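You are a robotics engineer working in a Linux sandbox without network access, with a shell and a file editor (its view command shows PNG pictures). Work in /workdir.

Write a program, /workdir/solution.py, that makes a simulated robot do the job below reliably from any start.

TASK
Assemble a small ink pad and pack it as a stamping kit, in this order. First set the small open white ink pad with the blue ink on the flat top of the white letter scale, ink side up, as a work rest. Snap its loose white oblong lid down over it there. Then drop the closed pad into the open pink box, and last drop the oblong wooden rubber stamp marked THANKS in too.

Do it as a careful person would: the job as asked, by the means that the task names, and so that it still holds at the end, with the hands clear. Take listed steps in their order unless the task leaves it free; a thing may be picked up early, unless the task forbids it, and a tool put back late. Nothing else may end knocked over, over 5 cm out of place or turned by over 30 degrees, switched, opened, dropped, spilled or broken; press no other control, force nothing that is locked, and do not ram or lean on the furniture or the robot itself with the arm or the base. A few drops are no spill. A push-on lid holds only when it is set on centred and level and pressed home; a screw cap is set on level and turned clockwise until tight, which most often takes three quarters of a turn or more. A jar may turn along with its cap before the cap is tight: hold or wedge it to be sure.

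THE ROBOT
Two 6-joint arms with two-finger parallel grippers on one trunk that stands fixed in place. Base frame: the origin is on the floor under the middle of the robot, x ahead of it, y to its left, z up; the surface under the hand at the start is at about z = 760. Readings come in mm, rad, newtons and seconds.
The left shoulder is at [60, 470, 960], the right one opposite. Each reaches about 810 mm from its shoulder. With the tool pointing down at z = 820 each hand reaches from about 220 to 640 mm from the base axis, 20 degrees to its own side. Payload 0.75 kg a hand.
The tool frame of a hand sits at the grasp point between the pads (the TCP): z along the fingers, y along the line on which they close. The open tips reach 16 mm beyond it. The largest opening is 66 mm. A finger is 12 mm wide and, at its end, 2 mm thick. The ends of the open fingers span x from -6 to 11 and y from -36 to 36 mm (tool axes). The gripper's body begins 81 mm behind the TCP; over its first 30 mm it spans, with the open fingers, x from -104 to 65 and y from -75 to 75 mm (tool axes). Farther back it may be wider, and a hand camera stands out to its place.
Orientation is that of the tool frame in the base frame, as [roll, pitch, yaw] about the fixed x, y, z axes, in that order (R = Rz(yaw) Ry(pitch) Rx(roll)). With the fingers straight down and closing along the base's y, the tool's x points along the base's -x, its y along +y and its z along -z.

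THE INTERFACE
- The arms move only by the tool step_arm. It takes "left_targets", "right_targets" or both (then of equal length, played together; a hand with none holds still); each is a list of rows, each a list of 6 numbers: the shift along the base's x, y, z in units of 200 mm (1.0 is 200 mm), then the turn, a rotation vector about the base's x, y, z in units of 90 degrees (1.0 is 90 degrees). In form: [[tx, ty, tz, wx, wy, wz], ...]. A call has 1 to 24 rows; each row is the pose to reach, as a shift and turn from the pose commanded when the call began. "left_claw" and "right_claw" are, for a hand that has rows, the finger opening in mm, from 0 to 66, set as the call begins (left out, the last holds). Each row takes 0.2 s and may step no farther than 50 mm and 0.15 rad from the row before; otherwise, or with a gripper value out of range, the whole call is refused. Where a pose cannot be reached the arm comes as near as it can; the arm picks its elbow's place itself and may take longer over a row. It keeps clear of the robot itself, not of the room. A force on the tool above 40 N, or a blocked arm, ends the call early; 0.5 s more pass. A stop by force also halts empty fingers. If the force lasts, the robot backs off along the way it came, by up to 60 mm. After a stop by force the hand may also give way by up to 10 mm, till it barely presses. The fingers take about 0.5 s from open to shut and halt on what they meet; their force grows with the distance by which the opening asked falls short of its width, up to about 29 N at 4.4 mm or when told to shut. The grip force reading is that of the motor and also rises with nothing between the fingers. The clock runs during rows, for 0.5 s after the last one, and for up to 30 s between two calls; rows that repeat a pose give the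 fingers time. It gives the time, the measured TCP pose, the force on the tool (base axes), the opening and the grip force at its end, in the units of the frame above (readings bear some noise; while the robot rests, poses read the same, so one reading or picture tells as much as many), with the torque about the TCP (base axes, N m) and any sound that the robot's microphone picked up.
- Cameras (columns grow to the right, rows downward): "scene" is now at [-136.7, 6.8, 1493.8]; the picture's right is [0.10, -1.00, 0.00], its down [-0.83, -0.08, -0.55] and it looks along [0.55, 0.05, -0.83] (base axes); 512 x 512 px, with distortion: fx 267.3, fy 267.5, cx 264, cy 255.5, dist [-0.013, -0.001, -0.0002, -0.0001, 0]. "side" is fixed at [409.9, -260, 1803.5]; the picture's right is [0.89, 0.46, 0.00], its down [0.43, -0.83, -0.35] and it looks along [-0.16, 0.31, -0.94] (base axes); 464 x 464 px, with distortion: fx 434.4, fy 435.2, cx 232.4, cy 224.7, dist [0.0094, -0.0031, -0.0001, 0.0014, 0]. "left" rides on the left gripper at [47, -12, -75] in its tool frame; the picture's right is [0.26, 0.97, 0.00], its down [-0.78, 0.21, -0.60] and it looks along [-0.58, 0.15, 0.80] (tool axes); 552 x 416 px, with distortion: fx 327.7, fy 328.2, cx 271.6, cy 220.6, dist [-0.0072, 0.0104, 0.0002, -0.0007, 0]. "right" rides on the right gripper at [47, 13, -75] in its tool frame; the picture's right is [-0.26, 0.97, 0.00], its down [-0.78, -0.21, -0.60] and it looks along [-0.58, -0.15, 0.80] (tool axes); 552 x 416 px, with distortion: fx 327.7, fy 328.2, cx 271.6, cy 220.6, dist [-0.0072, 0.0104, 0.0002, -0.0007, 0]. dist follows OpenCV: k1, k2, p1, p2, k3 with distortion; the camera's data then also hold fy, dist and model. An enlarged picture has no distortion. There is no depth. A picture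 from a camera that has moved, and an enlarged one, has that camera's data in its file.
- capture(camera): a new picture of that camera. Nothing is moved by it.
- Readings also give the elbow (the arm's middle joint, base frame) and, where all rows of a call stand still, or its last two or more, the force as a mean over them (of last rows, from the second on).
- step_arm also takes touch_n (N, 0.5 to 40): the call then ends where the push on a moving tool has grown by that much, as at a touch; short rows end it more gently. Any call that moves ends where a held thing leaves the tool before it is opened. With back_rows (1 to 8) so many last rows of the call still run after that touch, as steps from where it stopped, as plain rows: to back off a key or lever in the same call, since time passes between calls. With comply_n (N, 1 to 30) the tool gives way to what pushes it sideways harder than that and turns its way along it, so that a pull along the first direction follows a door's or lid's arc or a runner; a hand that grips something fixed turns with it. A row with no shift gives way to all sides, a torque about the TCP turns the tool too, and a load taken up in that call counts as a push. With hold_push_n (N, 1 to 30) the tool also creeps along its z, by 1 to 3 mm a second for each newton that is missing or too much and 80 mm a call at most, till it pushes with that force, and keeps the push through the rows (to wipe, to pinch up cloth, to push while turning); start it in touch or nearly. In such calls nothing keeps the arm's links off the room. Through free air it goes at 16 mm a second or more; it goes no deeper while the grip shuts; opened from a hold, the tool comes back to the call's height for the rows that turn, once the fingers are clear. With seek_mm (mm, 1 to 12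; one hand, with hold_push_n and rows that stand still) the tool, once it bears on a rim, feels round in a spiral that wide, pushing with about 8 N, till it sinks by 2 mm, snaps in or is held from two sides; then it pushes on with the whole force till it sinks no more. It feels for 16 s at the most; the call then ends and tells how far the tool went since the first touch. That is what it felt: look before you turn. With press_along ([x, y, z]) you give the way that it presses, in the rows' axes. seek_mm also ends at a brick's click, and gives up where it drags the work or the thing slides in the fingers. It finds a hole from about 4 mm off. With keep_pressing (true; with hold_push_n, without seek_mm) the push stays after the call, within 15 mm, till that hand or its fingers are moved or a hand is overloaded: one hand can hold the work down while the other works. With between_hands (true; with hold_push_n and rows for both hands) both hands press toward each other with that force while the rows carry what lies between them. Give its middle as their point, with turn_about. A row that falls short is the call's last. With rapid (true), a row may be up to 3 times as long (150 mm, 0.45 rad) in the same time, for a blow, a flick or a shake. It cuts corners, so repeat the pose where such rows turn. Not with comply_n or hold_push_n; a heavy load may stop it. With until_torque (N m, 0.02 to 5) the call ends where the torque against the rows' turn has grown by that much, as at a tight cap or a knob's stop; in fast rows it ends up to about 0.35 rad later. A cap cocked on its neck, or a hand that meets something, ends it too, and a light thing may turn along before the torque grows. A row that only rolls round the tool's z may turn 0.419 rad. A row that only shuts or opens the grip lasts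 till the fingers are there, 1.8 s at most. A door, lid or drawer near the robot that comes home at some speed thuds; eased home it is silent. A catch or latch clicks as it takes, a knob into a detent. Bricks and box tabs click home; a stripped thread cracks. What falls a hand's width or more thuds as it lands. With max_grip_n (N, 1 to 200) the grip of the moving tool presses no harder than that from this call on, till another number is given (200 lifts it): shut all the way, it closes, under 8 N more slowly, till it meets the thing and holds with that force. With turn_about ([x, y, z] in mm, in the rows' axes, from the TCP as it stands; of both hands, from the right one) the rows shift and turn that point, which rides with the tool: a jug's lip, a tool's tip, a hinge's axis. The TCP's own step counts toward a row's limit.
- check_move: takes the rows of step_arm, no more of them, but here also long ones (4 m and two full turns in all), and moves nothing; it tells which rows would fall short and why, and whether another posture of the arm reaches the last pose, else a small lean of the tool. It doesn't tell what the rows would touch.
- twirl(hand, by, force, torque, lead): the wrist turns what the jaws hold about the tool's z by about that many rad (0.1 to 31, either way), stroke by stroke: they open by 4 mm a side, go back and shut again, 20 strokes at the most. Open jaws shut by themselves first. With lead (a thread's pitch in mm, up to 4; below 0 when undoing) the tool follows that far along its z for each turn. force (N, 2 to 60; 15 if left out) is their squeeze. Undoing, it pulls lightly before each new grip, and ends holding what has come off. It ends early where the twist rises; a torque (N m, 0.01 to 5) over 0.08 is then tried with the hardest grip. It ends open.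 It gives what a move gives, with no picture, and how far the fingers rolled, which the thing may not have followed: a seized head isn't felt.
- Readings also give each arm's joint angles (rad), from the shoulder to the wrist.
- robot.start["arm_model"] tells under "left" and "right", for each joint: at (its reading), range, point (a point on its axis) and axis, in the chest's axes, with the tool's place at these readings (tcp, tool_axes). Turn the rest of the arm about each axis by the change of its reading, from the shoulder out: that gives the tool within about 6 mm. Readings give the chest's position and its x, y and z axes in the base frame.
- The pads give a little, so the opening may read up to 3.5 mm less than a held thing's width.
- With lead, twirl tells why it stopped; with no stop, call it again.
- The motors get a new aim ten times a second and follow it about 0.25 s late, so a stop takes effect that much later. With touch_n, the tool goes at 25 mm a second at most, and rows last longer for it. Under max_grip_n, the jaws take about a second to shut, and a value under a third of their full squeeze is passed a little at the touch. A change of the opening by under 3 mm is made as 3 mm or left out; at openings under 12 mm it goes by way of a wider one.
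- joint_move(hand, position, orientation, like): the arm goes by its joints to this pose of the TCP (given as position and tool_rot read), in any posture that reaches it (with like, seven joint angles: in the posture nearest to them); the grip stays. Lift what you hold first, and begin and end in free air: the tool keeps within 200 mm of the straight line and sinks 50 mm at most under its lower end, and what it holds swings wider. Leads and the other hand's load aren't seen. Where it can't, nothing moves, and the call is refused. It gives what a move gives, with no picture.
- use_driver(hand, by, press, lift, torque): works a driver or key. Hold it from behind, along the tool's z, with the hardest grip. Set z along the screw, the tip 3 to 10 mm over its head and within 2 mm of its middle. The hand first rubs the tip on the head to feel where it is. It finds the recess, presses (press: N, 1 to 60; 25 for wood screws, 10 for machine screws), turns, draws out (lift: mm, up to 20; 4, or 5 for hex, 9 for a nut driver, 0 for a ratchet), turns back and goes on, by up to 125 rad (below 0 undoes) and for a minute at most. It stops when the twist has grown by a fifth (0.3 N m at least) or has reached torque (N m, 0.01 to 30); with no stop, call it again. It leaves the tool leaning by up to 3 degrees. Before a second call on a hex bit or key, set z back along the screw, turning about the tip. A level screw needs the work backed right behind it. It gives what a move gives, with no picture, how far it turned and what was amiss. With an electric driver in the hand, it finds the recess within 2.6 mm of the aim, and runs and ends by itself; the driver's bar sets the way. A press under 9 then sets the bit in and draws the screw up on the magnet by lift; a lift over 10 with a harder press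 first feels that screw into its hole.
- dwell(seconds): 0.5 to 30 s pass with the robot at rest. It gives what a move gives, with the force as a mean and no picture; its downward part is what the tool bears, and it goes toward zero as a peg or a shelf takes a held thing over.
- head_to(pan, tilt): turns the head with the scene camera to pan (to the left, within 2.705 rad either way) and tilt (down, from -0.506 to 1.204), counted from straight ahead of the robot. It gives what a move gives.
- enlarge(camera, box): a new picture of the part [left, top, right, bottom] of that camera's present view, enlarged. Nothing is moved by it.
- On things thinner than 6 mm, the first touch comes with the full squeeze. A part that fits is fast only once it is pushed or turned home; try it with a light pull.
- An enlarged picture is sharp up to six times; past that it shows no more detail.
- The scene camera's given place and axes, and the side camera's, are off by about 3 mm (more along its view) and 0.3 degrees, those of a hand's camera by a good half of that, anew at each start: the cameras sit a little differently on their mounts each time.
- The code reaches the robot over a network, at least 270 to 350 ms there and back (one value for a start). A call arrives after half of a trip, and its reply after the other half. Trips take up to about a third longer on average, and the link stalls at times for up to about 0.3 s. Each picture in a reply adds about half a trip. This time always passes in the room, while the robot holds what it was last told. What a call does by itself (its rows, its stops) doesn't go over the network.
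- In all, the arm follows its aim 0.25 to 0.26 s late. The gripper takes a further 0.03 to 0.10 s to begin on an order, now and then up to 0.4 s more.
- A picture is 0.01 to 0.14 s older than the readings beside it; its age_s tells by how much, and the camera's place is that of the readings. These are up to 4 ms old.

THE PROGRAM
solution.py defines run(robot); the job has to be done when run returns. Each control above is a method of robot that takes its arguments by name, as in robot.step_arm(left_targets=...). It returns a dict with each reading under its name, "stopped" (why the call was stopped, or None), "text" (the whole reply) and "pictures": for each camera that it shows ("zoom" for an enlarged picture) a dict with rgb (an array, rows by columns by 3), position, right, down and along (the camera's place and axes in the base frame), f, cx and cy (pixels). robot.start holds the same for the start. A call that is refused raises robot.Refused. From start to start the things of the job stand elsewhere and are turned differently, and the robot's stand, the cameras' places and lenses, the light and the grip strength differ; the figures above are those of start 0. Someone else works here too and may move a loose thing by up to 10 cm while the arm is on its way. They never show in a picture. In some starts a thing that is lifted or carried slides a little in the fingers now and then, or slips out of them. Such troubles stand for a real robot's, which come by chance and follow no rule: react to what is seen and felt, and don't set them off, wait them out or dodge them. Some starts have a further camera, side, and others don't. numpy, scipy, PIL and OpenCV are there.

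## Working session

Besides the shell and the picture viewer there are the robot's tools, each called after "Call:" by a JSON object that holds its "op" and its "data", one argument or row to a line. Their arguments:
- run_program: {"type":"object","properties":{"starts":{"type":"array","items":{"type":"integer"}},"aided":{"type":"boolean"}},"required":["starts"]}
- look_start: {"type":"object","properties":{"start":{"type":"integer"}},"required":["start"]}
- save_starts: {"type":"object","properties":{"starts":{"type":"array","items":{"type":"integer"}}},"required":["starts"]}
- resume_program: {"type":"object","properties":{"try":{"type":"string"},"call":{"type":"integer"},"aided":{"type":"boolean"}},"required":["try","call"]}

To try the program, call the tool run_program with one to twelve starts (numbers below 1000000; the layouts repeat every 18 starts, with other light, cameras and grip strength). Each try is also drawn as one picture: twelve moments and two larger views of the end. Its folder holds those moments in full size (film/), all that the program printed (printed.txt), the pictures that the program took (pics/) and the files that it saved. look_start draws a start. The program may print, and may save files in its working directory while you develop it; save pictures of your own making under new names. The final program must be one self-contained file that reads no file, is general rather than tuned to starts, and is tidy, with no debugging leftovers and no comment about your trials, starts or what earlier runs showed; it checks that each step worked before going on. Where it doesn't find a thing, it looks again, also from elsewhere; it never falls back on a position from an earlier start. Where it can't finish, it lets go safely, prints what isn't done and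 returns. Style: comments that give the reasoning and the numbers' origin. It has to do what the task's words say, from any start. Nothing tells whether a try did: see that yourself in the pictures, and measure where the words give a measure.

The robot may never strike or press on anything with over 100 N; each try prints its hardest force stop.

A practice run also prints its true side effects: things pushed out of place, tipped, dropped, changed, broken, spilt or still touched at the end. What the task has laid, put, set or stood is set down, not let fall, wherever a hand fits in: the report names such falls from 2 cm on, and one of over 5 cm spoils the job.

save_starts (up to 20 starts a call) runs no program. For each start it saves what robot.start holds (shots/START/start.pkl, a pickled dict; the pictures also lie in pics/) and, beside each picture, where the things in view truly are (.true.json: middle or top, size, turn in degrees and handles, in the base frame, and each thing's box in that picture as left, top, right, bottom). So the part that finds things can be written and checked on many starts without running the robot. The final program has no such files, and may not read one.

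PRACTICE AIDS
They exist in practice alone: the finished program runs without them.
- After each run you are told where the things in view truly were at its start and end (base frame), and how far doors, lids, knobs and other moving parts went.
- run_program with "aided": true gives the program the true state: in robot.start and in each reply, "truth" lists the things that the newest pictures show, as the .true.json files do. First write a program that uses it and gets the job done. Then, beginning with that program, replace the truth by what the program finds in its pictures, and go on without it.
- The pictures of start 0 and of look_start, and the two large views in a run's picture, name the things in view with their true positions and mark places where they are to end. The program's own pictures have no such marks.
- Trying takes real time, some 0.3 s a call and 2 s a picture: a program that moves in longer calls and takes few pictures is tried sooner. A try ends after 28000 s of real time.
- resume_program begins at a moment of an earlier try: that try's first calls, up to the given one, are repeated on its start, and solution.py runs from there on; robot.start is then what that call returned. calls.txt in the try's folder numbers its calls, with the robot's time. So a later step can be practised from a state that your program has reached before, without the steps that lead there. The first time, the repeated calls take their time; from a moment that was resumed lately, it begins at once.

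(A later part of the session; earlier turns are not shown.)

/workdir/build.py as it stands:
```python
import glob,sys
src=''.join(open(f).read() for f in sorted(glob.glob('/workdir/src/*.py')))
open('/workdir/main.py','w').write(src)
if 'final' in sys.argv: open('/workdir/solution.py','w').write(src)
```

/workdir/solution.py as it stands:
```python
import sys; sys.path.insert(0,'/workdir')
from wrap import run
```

Call:
{"op": "run_program", "data": {
  "starts": [159,160,161,162,163,165,166,175],
  "aided": true
}}

```text
start 159: the program ran to its end; ended at 455 s after 215 calls; force stops 0; side effects: none; picture: runs/040_start159/film.png
truly, at the start (base frame, mm): blue dye ink pad middle [414.0, 366.0, 767.0], turned 74.0 degrees; letter scale pan top [438.0, 170.0, 778.0], turned -90.0 degrees; gift box top [356.0, -116.0, 764.0], turned -76.0 degrees; wooden stamp middle [531.0, -221.0, 772.0], turned 87.0 degrees; gift box middle [356.0, -116.0, 808.0], turned -76.0 degrees; letter scale tare button middle [334.0, 115.0, 779.0], slid to -0.0 (shut 0.0, open 2.0); letter scale middle [420.0, 170.0, 769.0], turned -90.0 degrees; blue dye pad lid middle [510.0, 40.0, 766.0], turned -90.0 degrees; pink dye pad lid middle [639.0, -207.0, 778.0], turned -66.0 degrees; pink dye ink pad middle [639.0, -207.0, 773.0], turned -66.0 degrees; coral dye pad lid middle [656.0, -244.0, 778.0], turned -66.0 degrees; coral dye ink pad middle [656.0, -244.0, 773.0], turned -66.0 degrees; yellow blending tool middle [610.0, -355.0, 796.0], turned -90.0 degrees; orange card flap middle [685.0, -75.0, 768.0], turned to -0.0 degrees (shut 0.0, open 178.0)
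truly, at the end (base frame, mm): blue dye ink pad middle [353.0, -100.0, 771.0], turned 102.0 degrees; letter scale pan top [438.0, 170.0, 778.0], turned -90.0 degrees; gift box top [356.0, -116.0, 764.0], turned -76.0 degrees; wooden stamp middle [363.0, -143.0, 776.0], turned 8.0 degrees; letter scale middle [420.0, 170.0, 769.0], turned -90.0 degrees; gift box middle [356.0, -116.0, 808.0], turned -76.0 degrees; letter scale tare button middle [334.0, 115.0, 779.0], slid to -0.0 (shut 0.0, open 2.0); clear top plate middle [432.0, 672.0, 761.0], turned -92.0 degrees; yellow blending tool middle [610.0, -355.0, 796.0], turned -90.0 degrees; blue dye pad lid middle [353.0, -100.0, 776.0], turned -78.0 degrees
truly, parts that move: letter scale tare button slides from 0 (shut) to 2 (open) mm: -0 at the start, -0 to -0 on the way, -0 at the end; orange card flap turns from 0 (shut) to 178 (open) degrees: -0 at the start, -0 to -0 on the way, -0 at the end; peach card blank front turns from 0 (shut) to 178 (open) degrees: 2.4 at the start, 2.4 to 2.4 on the way, 2.4 at the end; leaf folder flap turns from 0 (shut) to 178 (open) degrees: -0 at the start, -0 to -0 on the way, -0 at the end; flower folder flap turns from 0 (shut) to 178 (open) degrees: -0 at the start, -0 to -0 on the way, -0 at the end; top paper chest drawer slides from 0 (shut) to 495 (open) mm: 0 at the start, 0 to 0 on the way, 0 at the end; dragonfly greeting card front turns from 0 (shut) to 178 (open) degrees: -0 at the start, -0 to -0 on the way, -0 at the end
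215 Done.

start 160: the program ran to its end; ended at 402 s after 188 calls; force stops 0; side effects: none; picture: runs/040_start160/film.png
truly, at the start (base frame, mm): blue dye ink pad middle [418.0, 316.0, 767.0], turned -105.0 degrees; letter scale pan top [388.0, 170.0, 778.0], turned -90.0 degrees; gift box top [313.0, -69.0, 764.0], turned 20.0 degrees; wooden stamp middle [420.0, -328.0, 772.0], turned -102.0 degrees; gift box middle [313.0, -69.0, 808.0], turned 20.0 degrees; letter scale middle [370.0, 170.0, 769.0], turned -90.0 degrees; blue dye pad lid middle [460.0, 40.0, 766.0], turned -90.0 degrees; pink dye pad lid middle [589.0, -207.0, 778.0], turned -66.0 degrees; pink dye ink pad middle [589.0, -207.0, 773.0], turned -66.0 degrees; coral dye pad lid middle [606.0, -244.0, 778.0], turned -66.0 degrees; coral dye ink pad middle [606.0, -244.0, 773.0], turned -66.0 degrees; yellow blending tool middle [560.0, -355.0, 796.0], turned -90.0 degrees; orange card flap middle [635.0, -75.0, 768.0], turned to -0.0 degrees (shut 0.0, open 178.0); leaf folder flap middle [657.0, 239.0, 769.0], turned to -0.0 degrees (shut 0.0, open 178.0); leaf embossing folder middle [657.0, 239.0, 767.0], turned -59.0 degrees; pink blending tool middle [630.0, -355.0, 796.0], turned -90.0 degrees
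truly, at the end (base frame, mm): blue dye ink pad middle [320.0, -86.0, 771.0], turned -69.0 degrees; letter scale pan top [388.0, 170.0, 778.0], turned -90.0 degrees; gift box top [313.0, -69.0, 764.0], turned 20.0 degrees; wooden stamp middle [304.0, -48.0, 776.0], turned -160.0 degrees; letter scale middle [370.0, 170.0, 769.0], turned -90.0 degrees; yellow blending tool middle [560.0, -355.0, 796.0], turned -90.0 degrees; clear top plate middle [382.0, 672.0, 761.0], turned -92.0 degrees; blue dye pad lid middle [320.0, -86.0, 776.0], turned -69.0 degrees; peach card blank front middle [610.0, 465.0, 764.0], turned to 2.4 degrees (shut 0.0, open 178.0); gift box middle [313.0, -69.0, 808.0], turned 20.0 degrees; peach card blank middle [610.0, 465.0, 760.0], turned -92.0 degrees; pink blending tool middle [630.0, -355.0, 796.0], turned -90.0 degrees
truly, parts that move: orange card flap turns from 0 (shut) to 178 (open) degrees: -0 at the start, -0 to -0 on the way, -0 at the end; leaf folder flap turns from 0 (shut) to 178 (open) degrees: -0 at the start, -0 to -0 on the way, -0 at the end; peach card blank front turns from 0 (shut) to 178 (open) degrees: 2.4 at the start, 2.4 to 2.4 on the way, 2.4 at the end; letter scale tare button slides from 0 (shut) to 2 (open) mm: -0 at the start, -0 to -0 on the way, -0 at the end; flower folder flap turns from 0 (shut) to 178 (open) degrees: -0 at the start, -0 to -0 on the way, -0 at the end; dragonfly greeting card front turns from 0 (shut) to 178 (open) degrees: -0 at the start, -0 to -0 on the way, -0 at the end
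188 Done.

start 161: the program ran to its end; ended at 396 s after 197 calls; force stops 0; side effects: none; picture: runs/040_start161/film.png
truly, at the start (base frame, mm): blue dye ink pad middle [426.0, 471.0, 767.0], turned 122.0 degrees; letter scale pan top [388.0, 170.0, 778.0], turned -90.0 degrees; gift box top [289.0, -127.0, 764.0], turned 93.0 degrees; wooden stamp middle [371.0, -331.0, 772.0], turned -69.0 degrees; gift box middle [289.0, -127.0, 808.0], turned 93.0 degrees; letter scale tare button middle [284.0, 115.0, 779.0], slid to -0.0 (shut 0.0, open 2.0); letter scale middle [370.0, 170.0, 769.0], turned -90.0 degrees; blue dye pad lid middle [460.0, 40.0, 766.0], turned -90.0 degrees; pink dye pad lid middle [589.0, -207.0, 778.0], turned -66.0 degrees; pink dye ink pad middle [589.0, -207.0, 773.0], turned -66.0 degrees; orange card flap middle [635.0, -75.0, 768.0], turned to -0.0 degrees (shut 0.0, open 178.0); coral dye pad lid middle [606.0, -244.0, 778.0], turned -66.0 degrees; coral dye ink pad middle [606.0, -244.0, 773.0], turned -66.0 degrees; yellow blending tool middle [560.0, -355.0, 796.0], turned -90.0 degrees; orange greeting card middle [677.0, -88.0, 767.0], turned -111.0 degrees; leaf folder flap middle [657.0, 239.0, 769.0], turned to -0.0 degrees (shut 0.0, open 178.0)
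truly, at the end (base frame, mm): blue dye ink pad middle [310.0, -124.0, 771.0], turned 1.0 degrees; letter scale pan top [388.0, 170.0, 778.0], turned -90.0 degrees; gift box top [289.0, -127.0, 764.0], turned 93.0 degrees; wooden stamp middle [269.0, -128.0, 776.0], turned -86.0 degrees; letter scale middle [370.0, 170.0, 769.0], turned -90.0 degrees; yellow blending tool middle [560.0, -355.0, 796.0], turned -90.0 degrees; gift box middle [289.0, -127.0, 808.0], turned 93.0 degrees; clear top plate middle [382.0, 672.0, 761.0], turned -92.0 degrees; blue dye pad lid middle [310.0, -124.0, 776.0], turned -179.0 degrees; letter scale tare button middle [284.0, 115.0, 779.0], slid to -0.0 (shut 0.0, open 2.0); peach card blank front middle [610.0, 465.0, 764.0], turned to 2.4 degrees (shut 0.0, open 178.0); peach card blank middle [610.0, 465.0, 760.0], turned -92.0 degrees; pink blending tool middle [630.0, -355.0, 796.0], turned -90.0 degrees
truly, parts that move: letter scale tare button slides from 0 (shut) to 2 (open) mm: -0 at the start, -0 to -0 on the way, -0 at the end; orange card flap turns from 0 (shut) to 178 (open) degrees: -0 at the start, -0 to -0 on the way, -0 at the end; leaf folder flap turns from 0 (shut) to 178 (open) degrees: -0 at the start, -0 to -0 on the way, -0 at the end; peach card blank front turns from 0 (shut) to 178 (open) degrees: 2.4 at the start, 2.4 to 2.4 on the way, 2.4 at the end; top paper chest drawer slides from 0 (shut) to 495 (open) mm: 0 at the start, 0 to 0 on the way, 0 at the end; flower folder flap turns from 0 (shut) to 178 (open) degrees: -0 at the start, -0 to -0 on the way, -0 at the end; second paper chest drawer slides from 0 (shut) to 495 (open) mm: 0 at the start, 0 to 0 on the way, 0 at the end; dragonfly greeting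 card front turns from 0 (shut) to 178 (open) degrees: -0 at the start, -0 to -0 on the way, -0 at the end
197 Done.

start 162: the program ran to its end; ended at 398 s after 190 calls; force stops 0; side effects: none; picture: runs/040_start162/film.png
truly, at the start (base frame, mm): blue dye ink pad middle [345.0, 450.0, 767.0], turned -101.0 degrees; letter scale pan top [388.0, 170.0, 778.0], turned -90.0 degrees; gift box top [378.0, -95.0, 764.0], turned -136.0 degrees; wooden stamp middle [376.0, -282.0, 772.0], turned 102.0 degrees; gift box middle [378.0, -95.0, 808.0], turned -136.0 degrees; letter scale middle [370.0, 170.0, 769.0], turned -90.0 degrees; letter scale tare button middle [284.0, 115.0, 779.0], slid to -0.0 (shut 0.0, open 2.0); blue dye pad lid middle [460.0, 40.0, 766.0], turned -90.0 degrees; leaf folder flap middle [657.0, 239.0, 769.0], turned to -0.0 degrees (shut 0.0, open 178.0); leaf embossing folder middle [657.0, 239.0, 767.0], turned -59.0 degrees; flower folder flap middle [689.0, 204.0, 774.0], turned to -0.0 degrees (shut 0.0, open 178.0); flower embossing folder middle [689.0, 204.0, 772.0], turned -68.0 degrees; pink dye pad lid middle [589.0, -207.0, 778.0], turned -66.0 degrees; pink dye ink pad middle [589.0, -207.0, 773.0], turned -66.0 degrees; leaf folder sleeve middle [684.0, 255.0, 768.0], turned -59.0 degrees; orange card flap middle [635.0, -75.0, 768.0], turned to -0.0 degrees (shut 0.0, open 178.0)
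truly, at the end (base frame, mm): blue dye ink pad middle [390.0, -114.0, 771.0], turned 133.0 degrees; letter scale pan top [388.0, 170.0, 778.0], turned -90.0 degrees; gift box top [378.0, -95.0, 764.0], turned -136.0 degrees; wooden stamp middle [363.0, -82.0, 776.0], turned 44.0 degrees; yellow blending tool middle [560.0, -355.0, 796.0], turned -90.0 degrees; letter scale middle [370.0, 170.0, 769.0], turned -90.0 degrees; clear top plate middle [382.0, 672.0, 761.0], turned -92.0 degrees; letter scale tare button middle [284.0, 115.0, 779.0], slid to -0.0 (shut 0.0, open 2.0); blue dye pad lid middle [390.0, -114.0, 776.0], turned 133.0 degrees; gift box middle [378.0, -95.0, 808.0], turned -136.0 degrees; peach card blank front middle [610.0, 465.0, 764.0], turned to 2.4 degrees (shut 0.0, open 178.0); peach card blank middle [610.0, 465.0, 760.0], turned -92.0 degrees; pink blending tool middle [630.0, -355.0, 796.0], turned -90.0 degrees
truly, parts that move: letter scale tare button slides from 0 (shut) to 2 (open) mm: -0 at the start, -0 to -0 on the way, -0 at the end; leaf folder flap turns from 0 (shut) to 178 (open) degrees: -0 at the start, -0 to -0 on the way, -0 at the end; flower folder flap turns from 0 (shut) to 178 (open) degrees: -0 at the start, -0 to -0 on the way, -0 at the end; orange card flap turns from 0 (shut) to 178 (open) degrees: -0 at the start, -0 to -0 on the way, -0 at the end; peach card blank front turns from 0 (shut) to 178 (open) degrees: 2.4 at the start, 2.4 to 2.4 on the way, 2.4 at the end; top paper chest drawer slides from 0 (shut) to 495 (open) mm: 0 at the start, 0 to 0 on the way, 0 at the end; second paper chest drawer slides from 0 (shut) to 495 (open) mm: 0 at the start, 0 to 0 on the way, 0 at the end; dragonfly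 greeting card front turns from 0 (shut) to 178 (open) degrees: -0 at the start, -0 to -0 on the way, -0 at the end
190 Done.

start 163: the program ran to its end; ended at 508 s after 255 calls; force stops 0; side effects: none; picture: runs/040_start163/film.png
truly, at the start (base frame, mm): blue dye ink pad middle [436.0, 397.0, 767.0], turned -45.0 degrees; letter scale pan top [388.0, 170.0, 778.0], turned -90.0 degrees; gift box top [420.0, -128.0, 764.0], turned 177.0 degrees; wooden stamp middle [471.0, -322.0, 772.0], turned 165.0 degrees; letter scale tare button middle [284.0, 115.0, 779.0], slid to -0.0 (shut 0.0, open 2.0); gift box middle [420.0, -128.0, 808.0], turned 177.0 degrees; letter scale middle [370.0, 170.0, 769.0], turned -90.0 degrees; blue dye pad lid middle [460.0, 40.0, 766.0], turned -90.0 degrees
truly, at the end (base frame, mm): blue dye ink pad middle [422.0, -108.0, 771.0], turned 92.0 degrees; letter scale pan top [388.0, 170.0, 778.0], turned -90.0 degrees; gift box top [420.0, -128.0, 764.0], turned 177.0 degrees; wooden stamp middle [415.0, -156.0, 776.0], turned 177.0 degrees; letter scale middle [370.0, 170.0, 769.0], turned -90.0 degrees; yellow blending tool middle [560.0, -355.0, 796.0], turned -90.0 degrees; clear top plate middle [382.0, 672.0, 761.0], turned -92.0 degrees; letter scale tare button middle [284.0, 115.0, 779.0], slid to -0.0 (shut 0.0, open 2.0); gift box middle [420.0, -128.0, 808.0], turned 177.0 degrees; blue dye pad lid middle [422.0, -108.0, 776.0], turned 92.0 degrees; peach card blank front middle [610.0, 465.0, 764.0], turned to 2.4 degrees (shut 0.0, open 178.0); peach card blank middle [610.0, 465.0, 760.0], turned -92.0 degrees; pink blending tool middle [630.0, -355.0, 796.0], turned -90.0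 degrees
truly, parts that move: letter scale tare button slides from 0 (shut) to 2 (open) mm: -0 at the start, -0 to -0 on the way, -0 at the end; peach card blank front turns from 0 (shut) to 178 (open) degrees: 2.4 at the start, 2.4 to 2.4 on the way, 2.4 at the end; leaf folder flap turns from 0 (shut) to 178 (open) degrees: -0 at the start, -0 to -0 on the way, -0 at the end; flower folder flap turns from 0 (shut) to 178 (open) degrees: -0 at the start, -0 to -0 on the way, -0 at the end; top paper chest drawer slides from 0 (shut) to 495 (open) mm: 0 at the start, 0 to 0 on the way, 0 at the end; dragonfly greeting card front turns from 0 (shut) to 178 (open) degrees: -0 at the start, -0 to -0 on the way, -0 at the end; orange card flap turns from 0 (shut) to 178 (open) degrees: -0 at the start, -0 to -0 on the way, -0 at the end
29 Setback: the left hand stopped in row 12 (left hand): the held thing left the tool; the commanded pose is now the measured one
255 Done.

start 165: the program ran to its end; ended at 561 s after 263 calls; force stops 0; side effects: none; picture: runs/040_start165/film.png
truly, at the start (base frame, mm): blue dye ink pad middle [352.0, 318.0, 767.0], turned 19.0 degrees; letter scale pan top [438.0, 170.0, 778.0], turned -90.0 degrees; gift box top [446.0, -120.0, 764.0], turned 85.0 degrees; wooden stamp middle [377.0, -333.0, 772.0], turned -110.0 degrees; letter scale tare button middle [334.0, 115.0, 779.0], slid to -0.0 (shut 0.0, open 2.0); gift box middle [446.0, -120.0, 808.0], turned 85.0 degrees; letter scale middle [420.0, 170.0, 769.0], turned -90.0 degrees; blue dye pad lid middle [510.0, 40.0, 766.0], turned -90.0 degrees; pink dye pad lid middle [639.0, -207.0, 778.0], turned -66.0 degrees; pink dye ink pad middle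 [639.0, -207.0, 773.0], turned -66.0 degrees; coral dye pad lid middle [656.0, -244.0, 778.0], turned -66.0 degrees; coral dye ink pad middle [656.0, -244.0, 773.0], turned -66.0 degrees; orange card flap middle [685.0, -75.0, 768.0], turned to -0.0 degrees (shut 0.0, open 178.0)
truly, at the end (base frame, mm): blue dye ink pad middle [448.0, -102.0, 771.0], turned -97.0 degrees; letter scale pan top [438.0, 170.0, 778.0], turned -90.0 degrees; gift box top [446.0, -121.0, 764.0], turned 85.0 degrees; wooden stamp middle [441.0, -147.0, 776.0], turned 175.0 degrees; letter scale middle [420.0, 170.0, 769.0], turned -90.0 degrees; letter scale tare button middle [334.0, 115.0, 779.0], slid to -0.0 (shut 0.0, open 2.0); clear top plate middle [432.0, 672.0, 761.0], turned -92.0 degrees; gift box middle [446.0, -121.0, 808.0], turned 85.0 degrees; yellow blending tool middle [610.0, -355.0, 796.0], turned -90.0 degrees; blue dye pad lid middle [448.0, -102.0, 776.0], turned 83.0 degrees
truly, parts that move: letter scale tare button slides from 0 (shut) to 2 (open) mm: -0 at the start, -0 to -0 on the way, -0 at the end; orange card flap turns from 0 (shut) to 178 (open) degrees: -0 at the start, -0 to -0 on the way, -0 at the end; peach card blank front turns from 0 (shut) to 178 (open) degrees: 2.4 at the start, 2.4 to 2.4 on the way, 2.4 at the end; leaf folder flap turns from 0 (shut) to 178 (open) degrees: -0 at the start, -0 to -0 on the way, -0 at the end; flower folder flap turns from 0 (shut) to 178 (open) degrees: -0 at the start, -0 to -0 on the way, -0 at the end; dragonfly greeting card front turns from 0 (shut) to 178 (open) degrees: -0 at the start, -0 to -0 on the way, -0 at the end
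25 Setback: the ink pad is not where it was
149 Setback: the left hand stopped in row 6 (left hand): the held thing left the tool; the commanded pose is now the measured one
263 Done.

start 166: the program ran to its end; ended at 507 s after 225 calls; force stops 0; side effects: none; picture: runs/040_start166/film.png
truly, at the start (base frame, mm): blue dye ink pad middle [426.0, 312.0, 767.0], turned -49.0 degrees; letter scale pan top [388.0, 120.0, 778.0], turned -90.0 degrees; gift box top [420.0, -216.0, 764.0], turned 75.0 degrees; wooden stamp middle [445.0, -427.0, 772.0], turned 87.0 degrees; letter scale middle [370.0, 120.0, 769.0], turned -90.0 degrees; letter scale tare button middle [284.0, 65.0, 779.0], slid to -0.0 (shut 0.0, open 2.0); blue dye pad lid middle [460.0, -10.0, 766.0], turned -90.0 degrees; gift box middle [420.0, -216.0, 808.0], turned 75.0 degrees; leaf folder flap middle [657.0, 189.0, 769.0], turned to -0.0 degrees (shut 0.0, open 178.0); leaf embossing folder middle [657.0, 189.0, 767.0], turned -59.0 degrees; flower folder flap middle [689.0, 154.0, 774.0], turned to -0.0 degrees (shut 0.0, open 178.0); flower embossing folder middle [689.0, 154.0, 772.0], turned -68.0 degrees
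truly, at the end (base frame, mm): blue dye ink pad middle [442.0, -222.0, 771.0], turned -15.0 degrees; letter scale pan top [388.0, 120.0, 778.0], turned -90.0 degrees; gift box top [419.0, -216.0, 764.0], turned 75.0 degrees; wooden stamp middle [399.0, -212.0, 776.0], turned 74.0 degrees; gift box middle [419.0, -216.0, 808.0], turned 75.0 degrees; clear top plate middle [382.0, 622.0, 761.0], turned -92.0 degrees; blue dye pad lid middle [442.0, -222.0, 776.0], turned -15.0 degrees; yellow blending tool middle [560.0, -405.0, 796.0], turned -90.0 degrees; letter scale middle [370.0, 120.0, 769.0], turned -90.0 degrees; peach card blank front middle [610.0, 415.0, 764.0], turned to 2.4 degrees (shut 0.0, open 178.0); pink blending tool middle [630.0, -405.0, 796.0], turned -90.0 degrees; peach card blank middle [610.0, 415.0, 760.0], turned -92.0 degrees; coral dye pad lid middle [606.0, -294.0, 778.0], turned -66.0 degrees; pink dye pad lid middle [589.0, -257.0, 778.0], turned -66.0 degrees; letter scale tare button middle [284.0, 65.0, 779.0], slid to -0.0 (shut 0.0, open 2.0); coral dye ink pad middle [606.0, -294.0, 773.0], turned -66.0 degrees
truly, parts that move: letter scale tare button slides from 0 (shut) to 2 (open) mm: -0 at the start, -0 to -0 on the way, -0 at the end; leaf folder flap turns from 0 (shut) to 178 (open) degrees: -0 at the start, -0 to -0 on the way, -0 at the end; flower folder flap turns from 0 (shut) to 178 (open) degrees: -0 at the start, -0 to -0 on the way, -0 at the end; peach card blank front turns from 0 (shut) to 178 (open) degrees: 2.4 at the start, 2.4 to 2.4 on the way, 2.4 at the end; dragonfly greeting card front turns from 0 (shut) to 178 (open) degrees: -0 at the start, -0 to -0 on the way, -0 at the end; orange card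 flap turns from 0 (shut) to 178 (open) degrees: -0 at the start, -0 to -0 on the way, -0 at the end; punch lever turns from 0 (shut) to 15 (open) degrees: -0 at the start, -0 to -0 on the way, -0 at the end
225 Done.

start 175: the program ran to its end; ended at 322 s after 162 calls; force stops 0; side effects: none; picture: runs/040_start175/film.png
truly, at the start (base frame, mm): blue dye ink pad middle [374.0, 312.0, 767.0], turned 108.0 degrees; letter scale pan top [388.0, 170.0, 778.0], turned -90.0 degrees; gift box top [321.0, -65.0, 764.0], turned 161.0 degrees; wooden stamp middle [474.0, -232.0, 772.0], turned 163.0 degrees; gift box middle [321.0, -65.0, 808.0], turned 161.0 degrees; letter scale tare button middle [284.0, 115.0, 779.0], slid to -0.0 (shut 0.0, open 2.0); letter scale middle [370.0, 170.0, 769.0], turned -90.0 degrees; blue dye pad lid middle [460.0, 40.0, 766.0], turned -90.0 degrees
truly, at the end (base frame, mm): blue dye ink pad middle [317.0, -84.0, 771.0], turned 73.0 degrees; letter scale pan top [388.0, 170.0, 778.0], turned -90.0 degrees; gift box top [321.0, -65.0, 764.0], turned 161.0 degrees; wooden stamp middle [324.0, -44.0, 776.0], turned 163.0 degrees; yellow blending tool middle [560.0, -355.0, 796.0], turned -90.0 degrees; letter scale middle [370.0, 170.0, 769.0], turned -90.0 degrees; clear top plate middle [382.0, 672.0, 761.0], turned -92.0 degrees; letter scale tare button middle [284.0, 115.0, 779.0], slid to -0.0 (shut 0.0, open 2.0); blue dye pad lid middle [317.0, -84.0, 776.0], turned -107.0 degrees; peach card blank front middle [610.0, 465.0, 764.0], turned to 2.4 degrees (shut 0.0, open 178.0); pink blending tool middle [630.0, -355.0, 796.0], turned -90.0 degrees; peach card blank middle [610.0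, 465.0, 760.0], turned -92.0 degrees; gift box middle [321.0, -65.0, 808.0], turned 161.0 degrees
truly, parts that move: letter scale tare button slides from 0 (shut) to 2 (open) mm: -0 at the start, -0 to -0 on the way, -0 at the end; peach card blank front turns from 0 (shut) to 178 (open) degrees: 2.4 at the start, 2.4 to 2.4 on the way, 2.4 at the end; leaf folder flap turns from 0 (shut) to 178 (open) degrees: -0 at the start, -0 to -0 on the way, -0 at the end; flower folder flap turns from 0 (shut) to 178 (open) degrees: -0 at the start, -0 to -0 on the way, -0 at the end; dragonfly greeting card front turns from 0 (shut) to 178 (open) degrees: -0 at the start, -0 to -0 on the way, -0 at the end; orange card flap turns from 0 (shut) to 178 (open) degrees: -0 at the start, -0 to -0 on the way, -0 at the end
162 Done.
```

```bash
cd /workdir && rm -rf src_v6 && cp -r src src_v6 && python3 build.py final && grep -nE "open\(|truth|import (os|sys|json|pickle)|workdir" solution.py; wc -l solution.py
```

```text
1078:    def note_open(self):
1159:            self.note_open()
1163:            self.note_open()
1405:            self.note_open()
1494 solution.py
```

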